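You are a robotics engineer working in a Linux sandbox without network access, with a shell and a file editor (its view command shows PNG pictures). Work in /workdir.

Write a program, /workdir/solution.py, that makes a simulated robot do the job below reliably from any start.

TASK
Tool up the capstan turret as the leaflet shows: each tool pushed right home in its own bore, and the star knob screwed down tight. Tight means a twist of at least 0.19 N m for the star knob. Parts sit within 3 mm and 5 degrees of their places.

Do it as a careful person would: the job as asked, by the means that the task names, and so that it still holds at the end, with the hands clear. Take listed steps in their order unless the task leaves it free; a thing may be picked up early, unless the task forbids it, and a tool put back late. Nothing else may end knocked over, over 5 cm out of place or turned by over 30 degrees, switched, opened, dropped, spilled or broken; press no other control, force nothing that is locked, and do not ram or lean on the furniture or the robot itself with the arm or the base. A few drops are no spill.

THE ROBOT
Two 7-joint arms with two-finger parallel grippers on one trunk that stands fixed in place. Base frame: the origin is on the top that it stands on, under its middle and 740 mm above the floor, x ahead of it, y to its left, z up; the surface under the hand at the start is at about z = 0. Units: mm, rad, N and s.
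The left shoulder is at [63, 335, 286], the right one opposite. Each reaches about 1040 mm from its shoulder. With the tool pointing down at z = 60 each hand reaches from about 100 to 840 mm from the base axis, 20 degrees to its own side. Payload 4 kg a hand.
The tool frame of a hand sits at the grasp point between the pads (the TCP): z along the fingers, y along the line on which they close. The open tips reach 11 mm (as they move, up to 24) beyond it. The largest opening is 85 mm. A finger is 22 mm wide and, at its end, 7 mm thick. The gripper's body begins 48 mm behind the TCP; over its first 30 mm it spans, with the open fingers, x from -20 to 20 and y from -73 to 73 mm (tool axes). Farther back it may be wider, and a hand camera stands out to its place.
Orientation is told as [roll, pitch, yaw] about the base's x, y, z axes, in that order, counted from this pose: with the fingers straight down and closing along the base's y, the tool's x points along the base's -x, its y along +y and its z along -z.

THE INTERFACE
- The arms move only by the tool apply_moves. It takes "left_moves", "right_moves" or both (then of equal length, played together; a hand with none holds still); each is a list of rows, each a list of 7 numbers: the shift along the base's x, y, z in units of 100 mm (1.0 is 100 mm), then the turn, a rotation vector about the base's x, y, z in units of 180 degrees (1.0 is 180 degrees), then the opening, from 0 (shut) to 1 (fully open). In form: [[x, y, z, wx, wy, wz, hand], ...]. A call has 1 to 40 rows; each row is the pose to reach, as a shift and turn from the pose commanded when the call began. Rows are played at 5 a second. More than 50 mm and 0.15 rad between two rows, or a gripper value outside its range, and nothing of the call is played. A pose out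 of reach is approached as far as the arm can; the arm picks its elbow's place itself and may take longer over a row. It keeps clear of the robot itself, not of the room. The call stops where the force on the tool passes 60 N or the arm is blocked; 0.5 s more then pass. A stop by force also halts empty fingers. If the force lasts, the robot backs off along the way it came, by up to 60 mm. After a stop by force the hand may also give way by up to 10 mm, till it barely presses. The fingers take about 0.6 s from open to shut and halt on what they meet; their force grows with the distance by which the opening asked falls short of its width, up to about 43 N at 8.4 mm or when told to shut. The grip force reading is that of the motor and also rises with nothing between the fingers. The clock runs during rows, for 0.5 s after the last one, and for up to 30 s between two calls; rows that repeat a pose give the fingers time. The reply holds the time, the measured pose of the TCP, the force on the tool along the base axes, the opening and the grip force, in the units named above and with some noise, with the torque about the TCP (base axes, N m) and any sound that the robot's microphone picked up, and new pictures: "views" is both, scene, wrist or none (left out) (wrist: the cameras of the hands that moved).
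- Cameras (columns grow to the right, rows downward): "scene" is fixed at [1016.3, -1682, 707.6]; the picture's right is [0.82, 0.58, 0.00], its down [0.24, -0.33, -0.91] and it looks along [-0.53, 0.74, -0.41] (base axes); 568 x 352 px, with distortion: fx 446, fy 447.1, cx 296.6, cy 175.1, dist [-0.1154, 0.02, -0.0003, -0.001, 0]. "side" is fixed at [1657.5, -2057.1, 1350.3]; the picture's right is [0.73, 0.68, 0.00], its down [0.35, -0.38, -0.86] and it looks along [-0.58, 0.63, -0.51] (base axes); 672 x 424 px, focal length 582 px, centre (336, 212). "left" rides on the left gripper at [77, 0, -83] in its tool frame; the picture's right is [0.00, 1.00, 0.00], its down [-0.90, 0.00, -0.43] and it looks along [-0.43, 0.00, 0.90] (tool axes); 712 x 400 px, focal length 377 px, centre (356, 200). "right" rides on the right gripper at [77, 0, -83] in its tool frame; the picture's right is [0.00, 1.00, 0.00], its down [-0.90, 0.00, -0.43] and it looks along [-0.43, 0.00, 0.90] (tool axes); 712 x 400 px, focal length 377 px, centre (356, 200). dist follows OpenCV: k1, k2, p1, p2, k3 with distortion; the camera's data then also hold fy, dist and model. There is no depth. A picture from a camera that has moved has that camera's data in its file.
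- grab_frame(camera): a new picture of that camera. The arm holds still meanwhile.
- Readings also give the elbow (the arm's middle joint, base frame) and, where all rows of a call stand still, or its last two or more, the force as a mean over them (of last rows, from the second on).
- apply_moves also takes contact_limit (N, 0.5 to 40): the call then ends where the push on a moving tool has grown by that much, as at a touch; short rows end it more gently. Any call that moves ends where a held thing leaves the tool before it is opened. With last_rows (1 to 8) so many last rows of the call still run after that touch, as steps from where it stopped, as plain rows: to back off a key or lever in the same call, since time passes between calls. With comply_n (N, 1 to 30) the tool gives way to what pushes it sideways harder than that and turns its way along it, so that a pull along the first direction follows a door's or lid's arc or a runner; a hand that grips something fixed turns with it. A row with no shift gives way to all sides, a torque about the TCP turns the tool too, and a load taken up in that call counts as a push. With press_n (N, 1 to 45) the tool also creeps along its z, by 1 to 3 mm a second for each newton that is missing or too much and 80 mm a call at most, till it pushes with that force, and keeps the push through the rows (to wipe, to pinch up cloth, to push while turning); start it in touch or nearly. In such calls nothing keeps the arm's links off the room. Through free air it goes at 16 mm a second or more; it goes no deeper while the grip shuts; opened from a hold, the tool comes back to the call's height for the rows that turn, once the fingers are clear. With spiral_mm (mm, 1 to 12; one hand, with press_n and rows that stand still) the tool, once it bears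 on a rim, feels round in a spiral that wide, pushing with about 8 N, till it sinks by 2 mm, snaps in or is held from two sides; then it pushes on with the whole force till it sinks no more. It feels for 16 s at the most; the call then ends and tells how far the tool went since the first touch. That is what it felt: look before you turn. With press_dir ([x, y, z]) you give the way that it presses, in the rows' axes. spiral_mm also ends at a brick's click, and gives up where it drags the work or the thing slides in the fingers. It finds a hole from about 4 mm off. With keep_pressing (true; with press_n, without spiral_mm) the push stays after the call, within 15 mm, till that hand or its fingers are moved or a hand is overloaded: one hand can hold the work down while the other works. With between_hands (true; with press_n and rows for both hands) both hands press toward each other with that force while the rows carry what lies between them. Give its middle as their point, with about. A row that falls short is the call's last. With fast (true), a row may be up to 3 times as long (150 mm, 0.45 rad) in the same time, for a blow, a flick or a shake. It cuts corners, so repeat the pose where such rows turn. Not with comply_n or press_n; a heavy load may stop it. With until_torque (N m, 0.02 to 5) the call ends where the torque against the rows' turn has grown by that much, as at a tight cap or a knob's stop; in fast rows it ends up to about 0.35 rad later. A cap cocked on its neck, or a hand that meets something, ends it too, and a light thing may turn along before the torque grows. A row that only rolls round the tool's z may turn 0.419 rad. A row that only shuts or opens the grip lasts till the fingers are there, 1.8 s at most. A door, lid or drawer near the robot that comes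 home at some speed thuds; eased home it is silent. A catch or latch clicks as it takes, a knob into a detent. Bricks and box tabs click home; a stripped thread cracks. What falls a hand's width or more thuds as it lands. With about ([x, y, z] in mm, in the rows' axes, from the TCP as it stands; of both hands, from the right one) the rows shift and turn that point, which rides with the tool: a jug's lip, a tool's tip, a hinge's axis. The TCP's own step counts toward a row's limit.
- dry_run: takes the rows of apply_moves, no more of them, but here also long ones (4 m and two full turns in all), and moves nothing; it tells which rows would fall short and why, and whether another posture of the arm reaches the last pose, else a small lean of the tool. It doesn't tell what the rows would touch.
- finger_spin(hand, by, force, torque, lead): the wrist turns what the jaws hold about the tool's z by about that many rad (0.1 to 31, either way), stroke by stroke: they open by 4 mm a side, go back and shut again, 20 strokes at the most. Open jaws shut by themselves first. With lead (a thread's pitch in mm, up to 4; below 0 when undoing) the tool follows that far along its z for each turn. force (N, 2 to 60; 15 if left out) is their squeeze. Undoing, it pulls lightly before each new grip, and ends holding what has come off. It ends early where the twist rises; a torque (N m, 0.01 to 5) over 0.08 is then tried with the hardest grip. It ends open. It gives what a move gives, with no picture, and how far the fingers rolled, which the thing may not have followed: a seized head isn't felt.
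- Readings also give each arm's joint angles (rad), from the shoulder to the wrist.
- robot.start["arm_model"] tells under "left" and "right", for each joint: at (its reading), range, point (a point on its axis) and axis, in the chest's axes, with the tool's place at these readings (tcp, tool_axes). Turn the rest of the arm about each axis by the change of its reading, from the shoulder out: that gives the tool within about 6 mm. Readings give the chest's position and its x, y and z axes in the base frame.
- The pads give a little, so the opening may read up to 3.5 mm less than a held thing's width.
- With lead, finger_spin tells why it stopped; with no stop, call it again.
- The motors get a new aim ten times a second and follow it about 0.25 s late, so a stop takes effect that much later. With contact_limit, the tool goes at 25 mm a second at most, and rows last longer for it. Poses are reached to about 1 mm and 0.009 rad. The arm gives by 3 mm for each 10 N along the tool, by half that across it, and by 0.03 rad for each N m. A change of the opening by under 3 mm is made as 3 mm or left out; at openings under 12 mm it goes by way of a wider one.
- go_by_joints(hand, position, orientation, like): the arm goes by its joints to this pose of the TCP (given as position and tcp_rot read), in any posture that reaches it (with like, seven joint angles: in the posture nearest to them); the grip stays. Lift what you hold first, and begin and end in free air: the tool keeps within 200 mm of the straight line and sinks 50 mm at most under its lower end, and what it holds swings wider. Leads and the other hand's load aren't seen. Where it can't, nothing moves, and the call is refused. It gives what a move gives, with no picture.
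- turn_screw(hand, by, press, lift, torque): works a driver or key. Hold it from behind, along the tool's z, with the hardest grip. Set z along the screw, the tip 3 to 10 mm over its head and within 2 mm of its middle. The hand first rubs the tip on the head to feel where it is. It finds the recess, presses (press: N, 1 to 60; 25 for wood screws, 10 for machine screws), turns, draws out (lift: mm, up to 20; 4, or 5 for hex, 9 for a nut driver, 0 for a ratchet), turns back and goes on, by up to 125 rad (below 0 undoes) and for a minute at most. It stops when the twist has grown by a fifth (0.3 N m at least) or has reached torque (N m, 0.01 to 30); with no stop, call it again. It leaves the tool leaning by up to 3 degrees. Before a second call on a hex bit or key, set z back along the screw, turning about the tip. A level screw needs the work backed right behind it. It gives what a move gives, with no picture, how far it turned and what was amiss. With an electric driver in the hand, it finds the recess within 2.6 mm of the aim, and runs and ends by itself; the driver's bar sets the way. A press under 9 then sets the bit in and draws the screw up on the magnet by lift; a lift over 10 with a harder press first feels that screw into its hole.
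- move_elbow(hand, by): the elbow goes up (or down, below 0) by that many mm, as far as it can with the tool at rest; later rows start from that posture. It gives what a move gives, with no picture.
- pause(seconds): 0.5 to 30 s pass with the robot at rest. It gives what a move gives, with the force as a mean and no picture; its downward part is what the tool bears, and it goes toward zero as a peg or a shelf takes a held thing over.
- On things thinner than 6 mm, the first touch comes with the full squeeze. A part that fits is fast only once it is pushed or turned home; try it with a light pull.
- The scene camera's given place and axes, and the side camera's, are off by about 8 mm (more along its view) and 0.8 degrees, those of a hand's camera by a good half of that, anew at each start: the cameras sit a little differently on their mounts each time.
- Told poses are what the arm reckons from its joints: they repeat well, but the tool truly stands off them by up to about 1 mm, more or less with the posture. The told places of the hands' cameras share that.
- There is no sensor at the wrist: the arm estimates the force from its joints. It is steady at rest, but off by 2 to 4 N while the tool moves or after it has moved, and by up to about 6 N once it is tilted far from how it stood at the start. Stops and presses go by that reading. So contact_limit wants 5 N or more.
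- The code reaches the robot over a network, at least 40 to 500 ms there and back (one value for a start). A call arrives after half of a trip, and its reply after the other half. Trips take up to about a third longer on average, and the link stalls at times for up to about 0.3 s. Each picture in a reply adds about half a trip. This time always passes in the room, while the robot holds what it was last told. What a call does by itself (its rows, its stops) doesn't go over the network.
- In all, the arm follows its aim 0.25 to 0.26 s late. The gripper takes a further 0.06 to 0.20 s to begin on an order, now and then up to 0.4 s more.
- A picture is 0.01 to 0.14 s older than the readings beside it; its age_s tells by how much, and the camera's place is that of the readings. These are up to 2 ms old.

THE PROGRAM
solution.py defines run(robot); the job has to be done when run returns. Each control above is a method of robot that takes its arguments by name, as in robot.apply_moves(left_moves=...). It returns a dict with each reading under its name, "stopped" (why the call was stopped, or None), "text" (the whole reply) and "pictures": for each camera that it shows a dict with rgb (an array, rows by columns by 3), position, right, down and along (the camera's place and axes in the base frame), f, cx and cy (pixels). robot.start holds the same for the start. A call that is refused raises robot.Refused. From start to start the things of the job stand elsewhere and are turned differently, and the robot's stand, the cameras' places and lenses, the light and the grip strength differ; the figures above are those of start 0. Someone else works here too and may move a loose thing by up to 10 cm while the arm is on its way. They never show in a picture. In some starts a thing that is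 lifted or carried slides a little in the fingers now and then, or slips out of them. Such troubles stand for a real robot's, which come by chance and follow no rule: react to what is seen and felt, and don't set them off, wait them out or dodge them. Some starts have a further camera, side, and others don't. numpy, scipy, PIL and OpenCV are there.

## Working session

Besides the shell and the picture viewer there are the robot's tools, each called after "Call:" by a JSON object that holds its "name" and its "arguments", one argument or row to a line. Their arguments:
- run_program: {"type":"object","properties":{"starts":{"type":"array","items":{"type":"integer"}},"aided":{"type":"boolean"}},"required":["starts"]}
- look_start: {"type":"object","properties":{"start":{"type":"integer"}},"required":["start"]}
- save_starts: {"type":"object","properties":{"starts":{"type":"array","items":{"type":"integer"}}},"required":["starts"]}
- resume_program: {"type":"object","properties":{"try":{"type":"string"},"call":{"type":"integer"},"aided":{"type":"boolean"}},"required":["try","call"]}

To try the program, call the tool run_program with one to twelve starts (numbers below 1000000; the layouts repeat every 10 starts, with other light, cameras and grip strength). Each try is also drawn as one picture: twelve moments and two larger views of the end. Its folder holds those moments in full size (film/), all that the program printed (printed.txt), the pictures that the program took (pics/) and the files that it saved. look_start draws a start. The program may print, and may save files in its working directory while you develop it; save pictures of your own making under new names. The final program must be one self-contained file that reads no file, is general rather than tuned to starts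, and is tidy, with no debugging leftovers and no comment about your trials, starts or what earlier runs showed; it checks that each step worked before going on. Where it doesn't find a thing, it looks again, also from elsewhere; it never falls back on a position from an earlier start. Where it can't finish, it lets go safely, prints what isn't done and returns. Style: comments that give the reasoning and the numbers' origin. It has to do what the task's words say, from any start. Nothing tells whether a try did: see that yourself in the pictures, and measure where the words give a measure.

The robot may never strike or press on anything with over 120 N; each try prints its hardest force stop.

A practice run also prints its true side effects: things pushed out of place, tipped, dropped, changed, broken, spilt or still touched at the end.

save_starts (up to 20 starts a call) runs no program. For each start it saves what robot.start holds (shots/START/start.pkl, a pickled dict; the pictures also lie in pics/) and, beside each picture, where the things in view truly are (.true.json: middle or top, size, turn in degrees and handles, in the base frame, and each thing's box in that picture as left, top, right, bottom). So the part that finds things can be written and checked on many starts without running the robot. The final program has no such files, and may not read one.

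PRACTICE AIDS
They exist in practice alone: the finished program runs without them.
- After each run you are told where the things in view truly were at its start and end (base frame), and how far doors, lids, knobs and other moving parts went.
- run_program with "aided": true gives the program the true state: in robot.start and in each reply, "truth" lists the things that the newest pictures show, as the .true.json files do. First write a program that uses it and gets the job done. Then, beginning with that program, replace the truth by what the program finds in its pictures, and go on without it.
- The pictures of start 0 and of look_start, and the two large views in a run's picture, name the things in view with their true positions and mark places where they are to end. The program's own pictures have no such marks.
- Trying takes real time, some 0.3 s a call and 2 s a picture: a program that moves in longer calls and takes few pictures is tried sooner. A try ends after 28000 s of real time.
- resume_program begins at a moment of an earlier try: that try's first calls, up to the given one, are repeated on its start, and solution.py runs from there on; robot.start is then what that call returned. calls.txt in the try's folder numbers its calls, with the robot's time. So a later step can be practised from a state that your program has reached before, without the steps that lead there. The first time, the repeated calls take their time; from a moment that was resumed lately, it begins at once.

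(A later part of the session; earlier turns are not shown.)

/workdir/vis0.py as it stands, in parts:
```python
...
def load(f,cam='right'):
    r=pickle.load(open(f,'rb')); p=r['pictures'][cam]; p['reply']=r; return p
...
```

```bash
cd /workdir && ls && wc -l src/* && cat src/a_head.py src/b_kin.py
```

```text
cal1.py
cal2.py
ex1.py
ex2.py
ex3.py
ex4.py
ex5.py
ex6.py
lib0.py
m1.py
m2.py
mont.py
pics
runs
shots
solution.py
src
start0
t_kin.py
tmp
vis0.py
  133 src/a_head.py
   87 src/b_kin.py
  129 src/c_world.py
  130 src/d_hand.py
  479 total
"""Tool up the capstan turret: six tools into their bores, then the star knob.

Units are mm, rad and N, in the robot's base frame unless said otherwise.
"""
from collections import namedtuple

import cv2
import numpy as np
from scipy.optimize import least_squares
from scipy.spatial.transform import Rotation

X, Y, Z = np.eye(3)

# ------------------------------------------------------------------ the parts
# All sizes are measured on the parts in close, calibrated pictures.

# The turret's frame: origin on the bench under the stud, x along the slide
# toward its brass plate.
HEX_FLAT, HEX_TOP, HEX_FOOT = 50.0, 88.0, 40.0  # half across flats; heights
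BORE_Z, STUD_R, STUD_TOP = 64.0, 6.0, 98.0
SLIDE = (-80.0, 130.0, 58.0, 25.0)  # from x, to x, half width, top
PLATE = (70.5, 125.5, 33.5, 29.0)
THREAD_PITCH = 2.0

# A tool is turned about one axis. s runs along it from the shoulder (the face
# that meets the turret) toward the working end; all have the same shank and,
# just behind the shoulder, a coloured band.
SHANK_LENGTH, SHANK_R, BAND = 28.0, 8.0, (3.0, 15.0)
Tool = namedtuple("Tool", "bore colour radius body nose")
# bore: its number on the turret, as the leaflet has it. body: where the plain
# cylinder ends. nose: the pieces beyond that, as (s from, r from, s to, r to).
TOOLS = {
    "stock stop": Tool(1, "red", 12.7, 40, [(40, 6, 54, 6), (54, 9, 62, 9)]),
    "countersink": Tool(2, "yellow", 13.5, 34, [(34, 5, 42, 5), (44, 10, 58, 0.5)]),
    "drill chuck": Tool(3, "blue", 16.5, 36, [(36, 16, 50, 7), (50, 2.5, 62, 0.8)]),
    "tap holder": Tool(4, "green", 14.5, 38, [(38, 9.5, 46, 9.5), (46, 3, 74, 3)]),
    "knurling head": Tool(5, "orange", 18.5, 34, []),
    "die holder": Tool(6, "white", 20.5, 30, [(30, 12.5, 34, 12.5)]),
}

# The knob's frame: origin under its hub, z up, x through a hollow of the star.
KNOB = "star knob"
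KNOB_TOP, STAR_FOOT, HUB_R, STAR_R, STAR_FLATS = 26.0, 11.0, 12.0, 24.7, 45.0

BOARD_HALF, BOARD_TOP = (110.0, 140.0), 12.0
LEAFLET_HALF, LEAFLET_TOP, LEAFLET_LEAN = 210.0, 265.0, 0.53


class Trouble(Exception):
    """A step did not work; the text says why."""


# ------------------------------------------------------------------- geometry

def unit(v):
    v = np.asarray(v, float)
    return v / np.linalg.norm(v, axis=-1, keepdims=True)


def turn(vector):
    """Rotation matrices for rotation vectors of any leading shape."""
    vector = np.asarray(vector, float)
    flat = Rotation.from_rotvec(vector.reshape(-1, 3)).as_matrix()
    return flat.reshape(vector.shape[:-1] + (3, 3))


def about(axis, angle):
    """Rotation matrices about a unit axis, for angles of any shape."""
    k = np.cross(np.eye(3), axis)
    angle = np.asarray(angle, float)[..., None, None]
    return np.eye(3) + np.sin(angle) * k + (1 - np.cos(angle)) * (k @ k)


def heading(angle):
    """Level unit vectors at these angles from the x axis."""
    angle = np.asarray(angle, float)
    return np.stack([np.cos(angle), np.sin(angle), 0 * angle], -1)


def wrap(angle, period=2 * np.pi):
    return (angle + period / 2) % period - period / 2


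def pose(position=(0, 0, 0), axes=np.eye(3)):
    """4 x 4 transforms from positions and axes (either may be a batch)."""
    position, axes = np.asarray(position, float), np.asarray(axes, float)
    shape = np.broadcast_shapes(position.shape[:-1], axes.shape[:-2])
    t = np.zeros(shape + (4, 4))
    t[..., :3, :3], t[..., :3, 3], t[..., 3, 3] = axes, position, 1
    return t


def inverse(t):
    back = np.swapaxes(t[..., :3, :3], -1, -2)
    return pose(-(back @ t[..., :3, 3:])[..., 0], back)


def shifted(t, by):
    return pose(t[..., :3, 3] + by, t[..., :3, :3])


def place(t, points):
    """Points (n x 3) given in the frames t, in the frame that t is given in."""
    return points @ np.swapaxes(t[..., :3, :3], -1, -2) + t[..., None, :3, 3]


def difference(a, b):
    """The shift and the rotation vector that lead from pose a to pose b."""
    spin = Rotation.from_matrix(b[:3, :3] @ a[:3, :3].T).as_rotvec()
    return b[:3, 3] - a[:3, 3], spin


def between(a, b, step, angle):
    """Poses on the straight way from a to b, no farther apart than given."""
    shift, spin = difference(a, b)
    n = int(max(np.linalg.norm(shift) / step, np.linalg.norm(spin) / angle)) + 1
    t = np.arange(1, n + 1)[:, None] / n
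    return pose(a[:3, 3] + t * shift, turn(t * spin) @ a[:3, :3])


def along(origin, axis):
    """The frame of a lying tool: x along its axis, y level."""
    side = unit(np.cross(Z, axis))
    return pose(origin, np.stack([unit(axis), side, np.cross(unit(axis), side)], -1))


def seat(turret, name):
    """The frame of this tool when it is home. The bores count clockwise, and
    bore 5 looks along the slide, toward the plate."""
    angle = (5 - TOOLS[name].bore) * np.pi / 3
    return turret @ pose(HEX_FLAT * heading(angle) + BORE_Z * Z, about(Z, angle))


# ----------------------------------------------------------------- kinematics

FINGERS_DOWN = np.diag([-1.0, 1.0, -1.0])  # the tool's axes at orientation zero
LENS = pose([77, 0, -83], np.stack([Y, -0.9023 * X - 0.4311 * Z, -0.4311 * X + 0.9023 * Z], -1))


class Kinematics:
    """One arm, from robot.start["arm_model"]: a ball shoulder, an elbow and a
    ball wrist, but for offsets of a few mm between the links."""

    SWIVELS = np.radians([0, -15, 15, -30, 30, -50, 50])  # 0: elbow straight up
    LIMIT_MARGIN = np.array([0.15, 0.15, 0.15, 0.04, 0.15, 0.08, 0.2])

    def __init__(self, model, chest):
        # Undo the readings: at all joints zero the arm stands straight up.
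        t, points, axes = pose(chest), [], []
        for point, axis, angle in zip(np.array(model["point"]), unit(model["axis"]), model["at"]):
            points.append(place(t, point[None])[0])
            axes.append(t[:3, :3] @ axis)
            back = about(axis, -angle)
            t = t @ pose(point - back @ point, back)
        tcp = t @ pose(model["tcp"], Rotation.from_matrix(np.transpose(model["tool_axes"])).as_matrix())
        side = unit(axes[1] * [1, 1, 0])
        self.axes = np.stack([np.cross(side, Z), side, Z], -1)
        self.signs = np.sign([a @ (side if i % 2 else Z) for i, a in enumerate(axes)])
        self.foot = points[0]
        self.links = np.diff(points + [tcp[:3, 3]], axis=0) @ self.axes
        self.tool = self.axes.T @ tcp[:3, :3]
        self.shoulder = np.array([*points[0][:2], points[1][2]])
        self.upper, self.fore, self.wrist = self.links[1:].reshape(3, 2, 3)[..., 2].sum(1)
        self.low, self.high = np.transpose(model["range"])

    def forward(self, q):
        """The tool's poses and the places of the seven joints."""
        axes, points = self.axes, [np.broadcast_to(self.foot, np.shape(q)[:-1] + (3,))]
        for i, angle in enumerate(np.moveaxis(q * self.signs, -1, 0)):
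            axes = axes @ about(Y if i % 2 else Z, angle)
            points.append(points[-1] + axes @ self.links[i])
        return pose(points[-1], axes @ self.tool), np.stack(points[:-1], -2)

    def _ideal(self, position, axes, swivel):
        """Closed-form angles of the arm without its offsets, and whether it reaches."""
        to_wrist = (position - self.wrist * axes[..., 2] - self.shoulder) @ self.axes
        reach, line = np.linalg.norm(to_wrist, axis=-1), unit(to_wrist)
        cos_elbow = (reach ** 2 - self.upper ** 2 - self.fore ** 2) / (2 * self.upper * self.fore)
        elbow = np.arccos(np.clip(cos_elbow, -1, 1))
        rise = np.arctan2(self.fore * np.sin(elbow), self.upper + self.fore * np.cos(elbow))[..., None]
        up = unit(Z - line * line[..., 2:])
        out = up * np.cos(swivel)[..., None] + np.cross(line, up) * np.sin(swivel)[..., None]
        upper, hinge = line * np.cos(rise) + out * np.sin(rise), np.cross(out, line)
        arm = np.stack([np.cross(hinge, upper), hinge, upper], -1)
        hand = np.swapaxes(arm @ about(Y, elbow), -1, -2) @ self.axes.T @ axes @ self.tool.T

        def euler(m):
            return [np.arctan2(m[..., 1, 2], m[..., 0, 2]), np.arccos(np.clip(m[..., 2, 2], -1, 1)),
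                    np.arctan2(m[..., 2, 1], -m[..., 2, 0])]

        angles = np.stack(euler(arm) + [elbow] + euler(hand), -1)
        # A ball joint has two solutions: take the one that twists its link least.
        for first, twist in ((0, 2), (4, 4)):
            other = angles[..., first:first + 3] * [1, -1, 1] + [np.pi, 0, np.pi]
            flip = np.abs(angles[..., twist, None]) > np.pi / 2
            angles[..., first:first + 3] = np.where(flip, wrap(other), angles[..., first:first + 3])
        return angles * self.signs, cos_elbow < 0.97  # not quite stretched

    def postures(self, poses):
        """For each pose and swivel: the joint angles, and a cost that grows
        toward the joints' ends and is infinite where the pose isn't reached."""
        wanted, axes = poses[..., None, :3, 3], poses[..., None, :3, :3]
        aim = wanted + np.zeros((len(self.SWIVELS), 3))
        for _ in range(3):  # aim off by what the offsets add
            q, reached = self._ideal(aim, axes, self.SWIVELS)
            miss = wanted - self.forward(q)[0][..., :3, 3]
            aim = aim + miss
        room = np.minimum(q - self.low, self.high - q) - self.LIMIT_MARGIN
        cost = (np.clip(1 - room / 0.35, 0, 1) ** 2).sum(-1) + self.SWIVELS ** 2
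        fine = reached & (room > 0).all(-1) & (np.linalg.norm(miss, axis=-1) < 6)
        return q, np.where(fine, cost, np.inf)

    def follow(self, paths):
        """As postures, for paths (..., steps, 4, 4) that are to be followed
        with one swivel and without a jump of any joint."""
        q, cost = self.postures(paths)
        jumps = (np.abs(np.diff(q, axis=-3)) > 1.3).any((-1, -3))
        return np.swapaxes(q, -2, -3), np.where(jumps, np.inf, cost.max(-2))
```

```bash
cd /workdir && cat src/c_world.py src/d_hand.py; cat t_kin.py; cat vis0.py
```

```text
# ------------------------------------------------------------------ obstacles
# What stands still is made of boxes and rods, what moves of balls (x, y, z, r).

class Box:
    def __init__(self, frame, low, high):
        self.frame = frame @ pose((np.array(low) + high) / 2)
        self.half = (np.array(high, float) - low) / 2
        self.centre, self.size = self.frame[:3, 3], np.linalg.norm(self.half)

    def distance(self, points):
        d = np.abs((points - self.centre) @ self.frame[:3, :3]) - self.half
        return np.linalg.norm(np.maximum(d, 0), axis=-1) + np.minimum(d.max(-1), 0)


class Rod:
    def __init__(self, a, b, radius):
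        self.centre, self.axis = np.add(a, b) / 2, unit(np.subtract(b, a))
        self.half, self.radius = np.linalg.norm(np.subtract(b, a)) / 2, radius
        self.size = np.hypot(self.half, radius)

    def distance(self, points):
        v = points - self.centre
        s = v @ self.axis
        off = np.sqrt(np.maximum((v * v).sum(-1) - s * s, 0)) - self.radius
        end = np.abs(s) - self.half
        return np.hypot(np.maximum(off, 0), np.maximum(end, 0)) + np.minimum(np.maximum(off, end), 0)


def clearance(solids, frames, balls, enough=40.0):
    """For each frame, the least gap between the balls that ride with it and
    the solids. Gaps beyond `enough` aren't told apart."""
    points = place(frames, balls[:, :3])
    flat = points.reshape(-1, *points.shape[-2:])
    middle = flat.mean(1)
    extent = (np.linalg.norm(flat[0] - middle[0], axis=1) + balls[:, 3]).max()
    gap = np.full(len(flat), enough)
    for solid in solids:
        near = solid.distance(middle) < extent + enough
        if near.any():
            gap[near] = np.minimum(gap[near], (solid.distance(flat[near]) - balls[:, 3]).min(-1))
    return gap.reshape(points.shape[:-2])


def finger_tip(width):
    """How far the tips reach beyond the TCP: 11 mm open and 24 mm shut, on the
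    arc of the fingers' 57 mm links."""
    return 24 - 0.93 * (57 - np.sqrt(57 ** 2 - (width / 2 - 5) ** 2))


def hand_balls(width):
    """The hand at this opening, in its tool frame, as measured in pictures
    that the other hand took of it."""
    tip, balls = finger_tip(width), []
    for side in (-1, 1):
        # The pads are 22 x 38 mm and 7 mm thick; 8 mm up, their backs begin.
        for back, thick in ((1, 7), (5, 7), (10, 13), (17, 13), (24, 14), (31, 14), (38, 15)):
            balls += [(x, side * (width / 2 + y), tip - back, 1)
                      for x in (-10, -5, 0, 5, 10) for y in (1, thick - 1)]
        knuckle = np.array([width / 2 + 21, tip - 48])
        elbow = np.array([56 + 0.1 * width, -66 - 0.22 * width])
        for y, z in [*np.linspace(knuckle, elbow, 4), (width / 2 + 6, tip - 52)]:
            balls += [(x, side * y, z, 10) for x in (-8, 8)]
        balls += [(0, side * 22, -72, 22), (79, side * 9, -100, 20), (62, side * 25, -152, 24)]
    balls += [(0, 0, z, 40) for z in (-125, -160, -200, -240)]
    balls += [(-43, 0, -96, 20), (-43, 0, -112, 20), (52, 0, -117, 12)]
    return np.array(balls, float)


def profile(name):
    """All pieces of a tool as (s from, r from, s to, r to)."""
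    tool = TOOLS[name]
    wheels = [(34, 16.5, 46, 16.5)] if name == "knurling head" else []
    return [(-SHANK_LENGTH, SHANK_R, 0, SHANK_R), (0, tool.radius, tool.body, tool.radius),
            *tool.nose, *wheels]


def part_solids(name, frame):
    if name == KNOB:
        return [Rod(*place(frame, np.outer(z, Z)), r)
                for z, r in (((0, STAR_FOOT), HUB_R), ((STAR_FOOT, KNOB_TOP), STAR_R))]
    return [Rod(*place(frame, np.outer((s0, s1), X)), max(r0, r1)) for s0, r0, s1, r1 in profile(name)]


def part_balls(name):
    """A carried part in its own frame: rings of points round its pieces."""
    ring = heading(np.arange(12) * np.pi / 6)
    if name == KNOB:
        points = [ring * r + z * Z for z, r in ((0, HUB_R), (STAR_FOOT, STAR_R), (KNOB_TOP, STAR_R))]
    else:
        points = [np.roll(ring, 1, axis=1) * r + s * X for s0, r0, s1, r1 in profile(name)
                  for s, r in np.linspace((s0, r0), (s1, r1), 3)]
    return np.pad(np.vstack(points), ((0, 0), (0, 1)))


def carried(balls, frame):
    """Balls of a part that sits at this frame in the hand, in the tool frame."""
    return np.column_stack([place(frame, balls[:, :3]), balls[:, 3]])


def turret_solids(turret):
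    corner = HEX_FLAT * np.tan(np.pi / 6)
    solids = [Box(turret @ pose(axes=about(Z, k * np.pi / 3)),
                  (-HEX_FLAT, -corner, 0), (HEX_FLAT, corner, HEX_TOP)) for k in range(3)]
    solids += [Box(turret, (x0, -half, 0), (x1, half, top)) for x0, x1, half, top in (SLIDE, PLATE)]
    return solids + [Rod(*place(turret, np.outer((HEX_TOP, STUD_TOP), Z)), STUD_R)]


def leaflet_solid(leaflet):
    """The leaflet's frame is at the middle of its foot, x toward the reader."""
    slant = LEAFLET_TOP / np.cos(LEAFLET_LEAN)
    return Box(leaflet @ pose(axes=about(Y, -LEAFLET_LEAN)),
               (-150, -LEAFLET_HALF, -50), (0, LEAFLET_HALF, slant))


BENCH = Box(pose(), (-2000, -2000, -500), (2000, 2000, 0))
# The robot's own camera mast, and all behind it that no link needs to go into.
TRUNK = [Rod((0, 0, 0), (0, 0, 75), 50), Box(pose(), (-115, -30, 70), (80, 30, 110)),
         Rod((0, 0, 100), (-170, 0, 1000), 30), Box(pose(), (-600, -2000, 0), (-230, 2000, 2000))]
LINK_R = 48.0


def arm_balls(joints):
    """Balls along upper arm and forearm, from the places of the joints."""
    t = np.linspace(0, 1, 7)[:, None]
    links = [joints[..., a, None, :] * (1 - t) + joints[..., b, None, :] * t
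             for a, b in ((2, 3), (3, 5), (5, 6))]
    return np.concatenate(links, -2)


# --------------------------------------------------------------------- motion

OPEN = 85.0


class Arm:
    """One arm with its hand: what it was told, what it reads, and its moves."""

    def __init__(self, robot, side):
        self.robot, self.side, self.reply = robot, side, robot.start
        self.model = Kinematics(robot.start["arm_model"][side], robot.start["chest position"])
        self.column = Rod(self.model.shoulder * [1, 1, 0], self.model.shoulder + 50 * Z, LINK_R)
        self.aim, self.opening = self.pose, min(self.width, OPEN)
        self.mount = np.zeros(6)  # how the camera sits off its told place: shift, turn

    def reading(self, name):
        return np.array(self.reply[f"{self.side}_{name}"], float)

    @property
    def pose(self):
        spin = Rotation.from_euler("xyz", self.reading("tcp_rot")).as_matrix()
        return pose(self.reading("position"), spin @ FINGERS_DOWN)

    @property
    def joints(self):
        return self.reading("joint angles")

    @property
    def width(self):
        return float(self.reading("grip_width"))

    def solids(self):
        """This arm as an obstacle to the other one."""
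        tcp, joints = self.model.forward(self.joints)
        tip = place(tcp, 24 * Z[None])[0]
        return [self.column, Rod(joints[1], joints[3], LINK_R), Rod(joints[3], joints[5], LINK_R),
                Rod(joints[5], tip, 100)]

    def rows(self, poses):
        rows = []
        for t in poses:
            shift, spin = difference(self.aim, t)
            rows.append([*(shift / 100).tolist(), *(spin / np.pi).tolist(), float(self.opening / OPEN)])
        return rows

    def call(self, control, **arguments):
        """Use a control after which the arm's own command is not known."""
        self.reply = getattr(self.robot, control)(**arguments)
        self.aim = self.pose
        return self.reply

    def reaches(self, goal):
        rows = self.rows(between(self.aim, goal, 25, 0.12))
        return "would fall short" not in self.robot.dry_run(**{self.side + "_moves": rows})["text"]

    def move(self, goal, step=25.0, rest=0, **options):
        """Go straight to a pose, `step` mm to a row, and stay `rest` rows.
        Returns why the arm stopped early, if it did."""
        poses = list(between(self.aim, goal, step, min(0.12, step / 100))) + [goal] * rest
        for first in range(0, len(poses), 40):
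            part = poses[first:first + 40]
            self.call("apply_moves", **{self.side + "_moves": self.rows(part)}, **options)
            if self.reply["stopped"] or "press_n" in options:
                return self.reply["stopped"]
            self.aim = part[-1]
        return None

    def reach(self, goal, step=25.0):
        """A move through free air that has to arrive."""
        stopped = self.move(goal, step)
        shift, spin = difference(self.pose, goal)
        if stopped or np.linalg.norm(shift) > 5 or np.linalg.norm(spin) > 0.04:
            self.aim = self.pose
            raise Trouble(f"the hand did not get where it should ({stopped or 'out of reach'})")

    def settle(self, goal, step=25.0):
        """Reach a pose, then take out what the readings show to be left."""
        self.reach(goal, step)
        self.aim = self.pose
        self.reach(goal, step)

    def grip(self, opening):
        self.opening = float(np.clip(opening, 0, OPEN))
        self.move(self.aim)

    def _gap(self, a, b, solids, balls):
        """The least gap along the straight way between two postures."""
        q = np.linspace(a, b, int(np.abs(b - a).max() / 0.06) + 2)
        tcp, joints = self.model.forward(q)
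        links = min(solid.distance(arm_balls(joints)).min() for solid in solids) - LINK_R
        return min(links, clearance(solids + [self.column], tcp, balls).min())

    def route(self, goal, solids, balls):
        """Postures that lead to the goal, straight if that is clear, else over
        postures in the free space before the shoulder."""
        start = self.joints
        # The ends themselves may lie closer to things than the way should.
        need = min(25.0, *(self._gap(q, q, solids, balls) - 6 for q in (start, goal)))
        if self._gap(start, goal, solids, balls) >= need:
            return [goal]
        for share in (0.35, 0.7, 1.0):
            # Joints 2 to 6 of a hand that hangs 400 mm out and 330 mm up.
            raised = np.array([0, 0.27, 0, 1.5, 0, 1.37, 0]) * self.model.signs
            blend = np.array([0, 1, 1, 1, 1, 1, 0]) * share
            a, b = (q + blend * (raised - q) for q in (start, goal))
            for way in ([(a + b) / 2], [a, b]):
                way = [start, *way, goal]
                if all(self._gap(p, q, solids, balls) >= need for p, q in zip(way, way[1:])):
                    return way[1:]
        return None

    def travel(self, route, goal):
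        """Follow a route of postures and end at the pose `goal`. Short legs keep
        the arm close to the way that was checked."""
        way = [self.joints]
        for q in route:
            legs = int(np.abs((q - way[-1]) / [0.8, 0.5, 0.8, 0.8, 1.0, 1.0, 3.2]).max()) + 1
            way += list(np.linspace(way[-1], q, legs + 1)[1:])
        for q in way[1:]:
            t = goal if q is way[-1] else self.model.forward(q)[0]
            angles = Rotation.from_matrix(t[:3, :3] @ FINGERS_DOWN).as_euler("xyz")
            try:
                self.call("go_by_joints", hand=self.side, position=t[:3, 3].tolist(),
                          orientation=angles.tolist(), like=q.tolist())
            except self.robot.Refused as refusal:
                raise Trouble(f"the arm finds no way ({refusal})") from None
            if self.reply["stopped"]:
                raise Trouble(f"the arm stopped on its way ({self.reply['stopped']})")


exec(''.join(open(f'src/{f}.py').read() for f in ('a_head','b_kin','c_world','d_hand')))
import pickle,time
np.set_printoptions(suppress=True,precision=3,linewidth=160)
for s in (0,3):
  st=pickle.load(open(f'shots/{s}/start.pkl','rb'))
  for side in ('right','left'):
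    k=Kinematics(st['arm_model'][side],st['chest position'])
    print(k.signs,k.upper,k.fore,k.wrist,k.shoulder,k.axes[:,1]); print(k.links.tolist() if s==0 and side=='right' else '')
    print(k.forward(np.array(st[side+'_joint angles']))[0][:3,3],st[side+'_position'])
k=Kinematics(st['arm_model']['right'],st['chest position'])
print(k.forward(np.array([0.534, 0.827, 1.367, 2.138, -0.977, 1.059, -1.723]))[0][:3,3],[396.2,-443.7,98])
print(k.forward(np.array([0.068, 0.311, -0.691, 2.531, 0.527, 0.572, -3.054]))[0][:3,3],[212.2,-252,95.7])
print(k.forward(np.array([0, 0.27, 0, 1.5, 0, 1.37, 0])*k.signs)[0])
t=pose([300,-600,100],FINGERS_DOWN); q,c=k.postures(t); print(q,c,k.forward(q)[0][:,:3,3])
t0=time.time(); k.postures(np.tile(t,(1000,1,1))); print(time.time()-t0)
for z in (26,77,112):
  for r in (100,120,140,160,180,200,220,240,700,720,740,760,780):
    ok=[a for a in range(-40,41,2) if np.isfinite(k.postures(pose([60+r,-330,z],about(Y,np.radians(a))@about(Z,1.5)@FINGERS_DOWN))[1].min())]
    print(z,r,(min(ok),max(ok)) if ok else None,end=' | ')
  print()
import numpy as np, cv2, pickle
from scipy.spatial.transform import Rotation as Rot
from scipy.optimize import least_squares
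from scipy.ndimage import map_coordinates
def load(f,cam='right'):
    r=pickle.load(open(f,'rb')); p=r['pictures'][cam]; p['reply']=r; return p
def camera(p,m):
    R=np.array([p['right'],p['down'],p['along']]).T
    return p['position']+R@m[:3], R@Rot.from_rotvec(m[3:6]).as_matrix()
def proj(p,m,X):
    c,R=camera(p,m); Y=(X-c)@R
    return Y[...,:2]/Y[...,2:]*p['f']+np.array([p['cx'],p['cy']])-0.5
def prep(p,s=0.8):
    if 'sm' not in p: p['sm']=cv2.GaussianBlur(np.sqrt(p['rgb'].astype(np.float32)/255),(0,0),s)
    return p['sm']
def search(p,uv,n,r):
    im=prep(p); t=np.arange(-r-1,r+1.01,0.25)
    tan=np.stack([-n[:,1],n[:,0]],1); prof=0
    for o in (-1.5,0,1.5):
        P=(uv+o*tan)[:,None]+t[None,:,None]*n[:,None]
        prof=prof+cv2.remap(im,P[...,0].astype(np.float32),P[...,1].astype(np.float32),cv2.INTER_CUBIC,borderMode=cv2.BORDER_REPLICATE)/3
    g=np.linalg.norm(prof[:,4:]-prof[:,:-4],axis=2); tt=t[2:-2]
    k=np.argmax((g*np.exp(-0.5*(tt/r)**2))[:,2:-2],1)+2; i=np.arange(len(k))
    a,b,c=g[i,k-2],g[i,k],g[i,k+2]
    d=tt[k]+np.clip(0.5*(a-c)/np.minimum(a-2*b+c,-1e-6),-1,1)*0.5
    return d,b
def seg(a,b,n,lo=.08,hi=.92):
    a,b=np.array(a,float),np.array(b,float); t=np.linspace(lo,hi,n)[:,None]
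    return a+(b-a)*t, np.tile((b-a)/np.linalg.norm(b-a),(n,1))
```

```bash
cd /workdir && cat mont.py; ls shots/3 shots/3/pics; ls runs/003_start0; cat lib0.py; cat shots/3/pics/000_scene.true.json | head -c 2500
```

```text
import sys,cv2,numpy as np
out,w,sc=sys.argv[1],int(sys.argv[2]),float(sys.argv[3]); fs=sys.argv[4:]
rot=False
if fs[0]=='-r': rot=True; fs=fs[1:]
ims=[]
for f in fs:
    im=cv2.imread(f)
    if rot: im=im[::-1,::-1].copy()
    im=cv2.resize(im,None,fx=sc,fy=sc,interpolation=cv2.INTER_CUBIC if sc>1 else cv2.INTER_AREA)
    cv2.putText(im,f.split('/')[-1][:-4],(3,14),0,.5,(0,0,255),1); ims.append(im)
H=max(i.shape[0] for i in ims);W=max(i.shape[1] for i in ims)
ims=[cv2.copyMakeBorder(i,0,H-i.shape[0],0,W-i.shape[1],0) for i in ims]
while len(ims)%w: ims.append(ims[0]*0)
cv2.imwrite(out,np.vstack([np.hstack(ims[i:i+w]) for i in range(0,len(ims),w)]))
shots/3:
pics
start.pkl

shots/3/pics:
000_left.json
000_left.png
000_left.true.json
000_right.json
000_right.png
000_right.true.json
000_scene.json
000_scene.png
000_scene.true.json
000_side.json
000_side.png
000_side.true.json
calls.txt
countersink0.pkl
countersink0.png
countersink1.pkl
countersink1.png
countersink2.pkl
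countersink2.png
die0.pkl
die0.png
die1.pkl
die1.png
die2.pkl
die2.png
drill0.pkl
drill0.png
drill1.pkl
drill1.png
drill2.pkl
drill2.png
film
film.png
knurling0.pkl
knurling0.png
knurling1.pkl
knurling1.png
knurling2.pkl
knurling2.png
pics
printed.txt
solution.py
star0.pkl
star0.png
star1.pkl
star1.png
star2.pkl
star2.png
stock0.pkl
stock0.png
stock1.pkl
stock1.png
stock2.pkl
stock2.png
t00.pkl
t00.png
t01.pkl
t01.png
t02.pkl
t02.png
t03.pkl
t03.png
t04.pkl
t04.png
t05.pkl
t05.png
t06.pkl
t06.png
t07.pkl
t07.png
t08.pkl
t08.png
t09.pkl
t09.png
t10.pkl
t10.png
t11.pkl
t11.png
t12.pkl
t12.png
t13.pkl
t13.png
t14.pkl
t14.png
tap0.pkl
tap0.png
tap1.pkl
tap1.png
tap2.pkl
tap2.png
import numpy as np, cv2, pickle
from scipy.spatial.transform import Rotation as Rot
R0=np.diag([-1.,1,-1])
CAM_P=np.array([77.,0,-83]); 
CAM_R=np.array([[0,1,0],[-0.902,0,-0.431],[-0.431,0,0.902]]).T
def rpy2R(r): return Rot.from_euler('xyz',r).as_matrix()@R0
def R2rpy(R): return Rot.from_matrix(R@R0.T).as_euler('xyz')
def down(yaw): return rpy2R([0,0,yaw])
def unit(v): v=np.asarray(v,float); return v/np.linalg.norm(v)
class H:
    def __init__(s,robot): s.r=robot; s.last=robot.start; s.g={'left':1.,'right':1.}; s.n=0
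    def pose(s,h): return np.array(s.last[h+'_position'],float), rpy2R(s.last[h+'_tcp_rot'])
    def rows(s,h,p,R,g=None,step=45,ang=0.13):
        p0,Ra=s.pose(h); d=np.asarray(p,float)-p0; w=Rot.from_matrix(R@Ra.T).as_rotvec()
        n=max(1,int(np.ceil(max(np.linalg.norm(d)/step,np.linalg.norm(w)/ang))))
        g=s.g[h] if g is None else g
        return [[*(d*k/n/100),*(w*k/n/np.pi),g] for k in range(1,n+1)]
    def go(s,h,p,R,g=None,step=45,ang=0.13,**kw):
        rows=s.rows(h,p,R,g,step,ang)
        if g is not None: s.g[h]=g
        s.last=s.r.apply_moves(**{h+'_moves':[[float(x) for x in r] for r in rows[:40]]},**kw)
        q,Q=s.pose(h)
        print('go',h,np.round(p,1),'->',q,'err',np.round(Rot.from_matrix(R@Q.T).as_rotvec(),3),'F',s.last[h+'_contact_force'],'w',s.last[h+'_grip_width'],'q',s.last[h+'_joint angles'],s.last['stopped'])
        return s.last
    def joints(s,h,p,R,like=None):
        kw={} if like is None else {'like':[float(x) for x in like]}
        s.last=s.r.go_by_joints(hand=h,position=[float(x) for x in p],orientation=[float(x) for x in R2rpy(R)],**kw)
        print('joints',s.last['text'])
    def pic(s,cam,name):
        r=s.r.grab_frame(camera=cam); p=r['pictures'][cam]
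        pickle.dump({k:v for k,v in r.items()},open(f'{name}.pkl','wb'))
        cv2.imwrite(f'{name}.png',p['rgb'][...,::-1]); return p
def cam_pose(eye,target,up=(0,0,1)):
    a=unit(np.array(target,float)-eye); r=unit(np.cross(a,up)); d=np.cross(a,r)
    Rc=np.array([r,d,a]).T; R=Rot.from_matrix(Rc@CAM_R.T).as_matrix()
    return np.array(eye)-R@CAM_P,R
class C(H):
    "tracks the commanded pose"
    def __init__(s,robot):
        H.__init__(s,robot); s.c={h:s.pose(h) for h in s.g}
    def sync(s,h): s.c[h]=s.pose(h)
    def rows(s,h,p,R,g=None,step=45,ang=0.13):
        p0,Ra=s.c[h]; d=np.asarray(p,float)-p0; w=Rot.from_matrix(R@Ra.T).as_rotvec()
        n=max(1,int(np.ceil(max(np.linalg.norm(d)/step,np.linalg.norm(w)/ang))))
        g=s.g[h] if g is None else g
        return [[*(d*k/n/100),*(w*k/n/np.pi),g] for k in range(1,n+1)]
    def go(s,h,p,R,g=None,step=45,ang=0.13,hold=0,**kw):
        rows=s.rows(h,p,R,g,step,ang); rows+=[rows[-1]]*hold
        if g is not None: s.g[h]=g
        s.last=s.r.apply_moves(**{h+'_moves':[[float(x) for x in r] for r in rows[:40]]},**kw)
        q,Q=s.pose(h); s.c[h]=(np.array(p,float),R)
        print('go',h,np.round(p,1),'d',np.round(q-p,1),'err',np.round(Rot.from_matrix(R@Q.T).as_rotvec(),3),'F',s.last[h+'_contact_force'],'T',s.last[h+'_wrist_torque'],'w',s.last[h+'_grip_width'],s.last[h+'_gripper_force'],s.last['stopped'])
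        s.extra()
        if s.last['stopped'] or 'press_n' in kw or np.linalg.norm(q-p)>8: s.sync(h)
        return s.last
    def extra(s):
        for l in s.last['text'].split('\n'):
            if not l.startswith(('left_','right_','chest','time_s','truth')) and 'joints allow' not in l: print('    |',l[:300])
    def truth(s,*names):
        r=s.r.grab_frame(camera='side')
        T={t['name']:t for t in r['truth']}
        for n in names:
            if n in T: print('    TRUTH',n,T[n]['centre'],T[n]['yaw'],T[n]['tilt'],T[n]['foot_top_z'])
        return T
{"time_s": 0.0, "things": [{"name": "capstan turret", "centre": [200.0, -330.0, 49.0], "size": [210.0, 116.0, 98.0], "yaw": 91.0, "tilt": 0, "foot_top_z": [0.0, 98.0], "box": [196, 188, 292, 249]}, {"name": "stock stop", "centre": [286.0, -570.0, 25.0], "size": [90.0, 26.0, 26.0], "yaw": -17.0, "tilt": 0, "foot_top_z": [12.0, 38.0], "box": [176, 252, 202, 279]}, {"name": "countersink", "centre": [314.0, 126.0, 16.0], "size": [86.0, 27.0, 27.0], "yaw": 62.0, "tilt": 9, "foot_top_z": [-4.0, 37.0], "box": [368, 181, 393, 191]}, {"name": "drill chuck", "centre": [277.0, -696.0, 29.0], "size": [90.0, 33.0, 33.0], "yaw": -52.0, "tilt": 0, "foot_top_z": [12.0, 45.0], "box": [110, 270, 139, 303]}, {"name": "tap holder", "centre": [45.0, 141.0, 15.0], "size": [102.0, 29.0, 29.0], "yaw": -122.0, "tilt": 66, "foot_top_z": [-4.0, 35.0], "box": [298, 166, 327, 175]}, {"name": "knurling head", "centre": [323.0, -297.0, 19.0], "size": [74.0, 37.0, 37.0], "yaw": -128.0, "tilt": 0, "foot_top_z": [0.0, 37.0], "box": [279, 220, 312, 238]}, {"name": "die holder", "centre": [386.0, -23.0, 33.0], "size": [62.0, 41.0, 41.0], "yaw": -157.0, "tilt": 0, "foot_top_z": [12.0, 53.0], "box": [367, 189, 391, 207]}, {"name": "star knob", "centre":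 [297.0, 4.0, 25.0], "size": [45.0, 49.0, 26.0], "yaw": 26.0, "tilt": 0, "foot_top_z": [12.0, 39.0], "box": [347, 186, 364, 199]}, {"name": "turret parts board", "centre": [237.0, -8.0, 8.0], "size": [220.0, 280.0, 15.0], "yaw": 93.0, "tilt": 0, "foot_top_z": [0.0, 15.0], "box": [273, 177, 395, 219]}]}
```

View /workdir/start0/pics/000_scene.png

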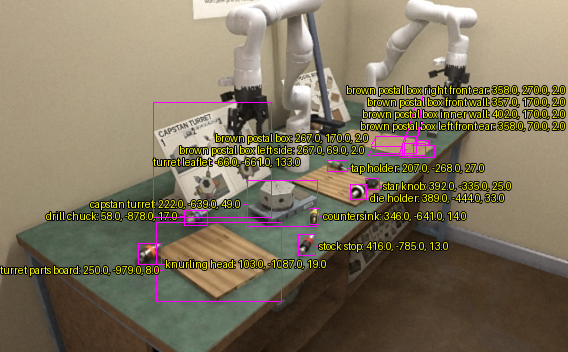

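```bash
cd /workdir && cat > truth0.py <<'E'
import json,glob,pickle,numpy as np
def things(s):
    T={}
    for f in sorted(glob.glob(f'/workdir/shots/{s}/pics/*.true.json')):
        for t in json.load(open(f))['things']:
            key=t['name'] if 'board' not in t['name'] else 'board %d'%round(t['centre'][1])
            T[key]=t
    return T
E
python -c "
from truth0 import *
for s in range(10):
    T=things(s); st=pickle.load(open(f'shots/{s}/start.pkl','rb'))
    print(s,'R',st['right_position'],'L',st['left_position'],list(st['pictures']))
    print('   ','; '.join('%s (%d,%d,%d) %d/%d'%(k[:9],*t['centre'],t['yaw'],t['tilt']) for k,t in T.items() if 'postal' not in k))
"
python mont.py tmp/m.png 3 0.9 shots/{1,2,3,4,5,6,7,8,9}/pics/000_scene.png
```

```text
0 R [208.8, -781.6, 291.8] L [543.0, -21.0, 284.5] ['scene', 'right', 'left', 'side']
    capstan t (222,-639,49) 81/0; stock sto (416,-785,13) -76/0; countersi (346,-641,14) -60/0; drill chu (58,-878,17) -89/180; tap holde (207,-268,27) -15/0; knurling  (103,-1087,19) -82/68; die holde (389,-444,33) 93/0; star knob (392,-335,25) 120/0; board -97 (250,-979,8) 83/0; turret le (-66,-661,133) 94/0
1 R [373.2, -478.8, 352.9] L [454.7, -67.1, 379.3] ['scene', 'right', 'left', 'side']
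    capstan t (221,-685,49) 97/0; stock sto (155,-1068,25) -137/0; countersi (179,-362,26) 23/0; drill chu (384,-746,17) -60/0; tap holde (430,-307,15) 131/25; knurling  (363,-1003,31) -134/0; die holde (414,-484,33) 29/0; star knob (320,-392,25) 31/0; board -39 (279,-396,8) 97/0
2 R [461.7, -629.4, 275.6] L [452.4, -82.4, 296.8] ['scene', 'right', 'left', 'side']
    capstan t (221,-658,49) 97/0; stock sto (157,-1085,17) -104/10; countersi (359,-631,14) 152/0; drill chu (306,-897,29) 39/0; tap holde (283,-429,27) -11/0; knurling  (387,-1016,31) -36/0; die holde (344,-221,21) 166/71; star knob (427,-378,14) 172/4; board -36 (273,-364,8) 83/0
3 R [457.0, -383.2, 334.8] L [541.4, 44.6, 297.6] ['scene', 'right', 'left', 'side']
    capstan t (200,-330,49) 91/0; stock sto (286,-570,25) -17/0; countersi (314,126,16) 62/9; drill chu (277,-696,29) -52/0; tap holde (45,141,15) -122/66; knurling  (323,-297,19) -128/0; die holde (386,-23,33) -157/0; star knob (297,4,25) 26/0; board -8 (237,-8,8) 93/0
4 R [70.6, -805.4, 302.5] L [458.3, -41.5, 379.4] ['scene', 'right', 'left', 'side']
    capstan t (246,-636,49) 86/0; stock sto (114,-765,13) 121/0; countersi (365,-664,14) -77/0; drill chu (432,-842,17) -95/45; tap holde (120,-587,15) 46/0; knurling  (411,-750,19) -6/0; die holde (236,-438,33) -121/0; star knob (386,-297,25) 97/0; turret le (-72,-632,133) 83/0; board -97 (285,-970,8) 100/0
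5 R [62.1, -677.6, 310.8] L [451.5, -84.6, 249.4] ['scene', 'right', 'left', 'side']
    capstan t (244,-639,49) 94/0; stock sto (316,-953,25) -176/23; countersi (459,-347,14) 122/0; drill chu (384,-852,29) -105/0; tap holde (141,-235,15) -118/23; knurling  (395,-664,19) -151/0; die holde (123,-566,21) -39/0; star knob (271,-274,25) 47/0; turret le (-47,-686,133) 91/0; board -35 (291,-359,8) 95/0
6 R [68.3, -805.5, 307.8] L [459.1, -23.9, 379.3] ['scene', 'right', 'left', 'side']
    capstan t (222,-654,49) 85/0; stock sto (387,-906,25) 35/0; countersi (182,-429,26) -172/0; drill chu (350,-761,17) -83/0; tap holde (206,-308,27) 77/0; knurling  (127,-917,31) -34/0; die holde (355,-524,21) 173/65; star knob (396,-398,25) 55/0; turret le (-90,-685,133) 94/0; board -97 (256,-977,8) 82/0
7 R [67.1, -680.4, 343.1] L [454.7, -64.4, 370.9] ['scene', 'right', 'left', 'side']
    capstan t (225,-695,49) 99/0; stock sto (229,-954,25) -64/0; countersi (237,-461,26) -40/0; drill chu (334,-792,17) 97/0; tap holde (316,-253,16) 108/6; knurling  (441,-880,19) -56/0; die holde (185,-235,21) 151/0; star knob (445,-363,18) -114/31; turret le (-103,-677,133) 82/0
8 R [426.0, -460.0, 340.5] L [539.3, -65.2, 290.9] ['scene', 'right', 'left', 'side']
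    capstan t (200,-276,49) 89/0; stock sto (344,-442,13) 172/106; countersi (132,-36,26) -59/0; drill chu (148,-728,29) 118/0; tap holde (332,-100,27) -143/0; knurling  (245,-510,20) 103/2; die holde (69,-138,21) -163/0; star knob (368,59,14) -58/4; board -63 (237,-634,8) 102/0; board -5 (214,-5,8) 91/0
9 R [171.4, -661.7, 341.7] L [456.8, -51.8, 379.5] ['scene', 'right', 'left', 'side']
    capstan t (211,-313,49) 93/0; stock sto (172,-609,25) -170/0; countersi (168,-169,14) -179/0; drill chu (374,-602,29) -30/0; tap holde (289,-141,27) 29/0; knurling  (70,-449,19) -156/0; die holde (181,-71,33) -152/0; star knob (374,41,18) 129/41; board -62 (246,-623,8) 94/0; board -42 (224,-42,8) 92/0
```

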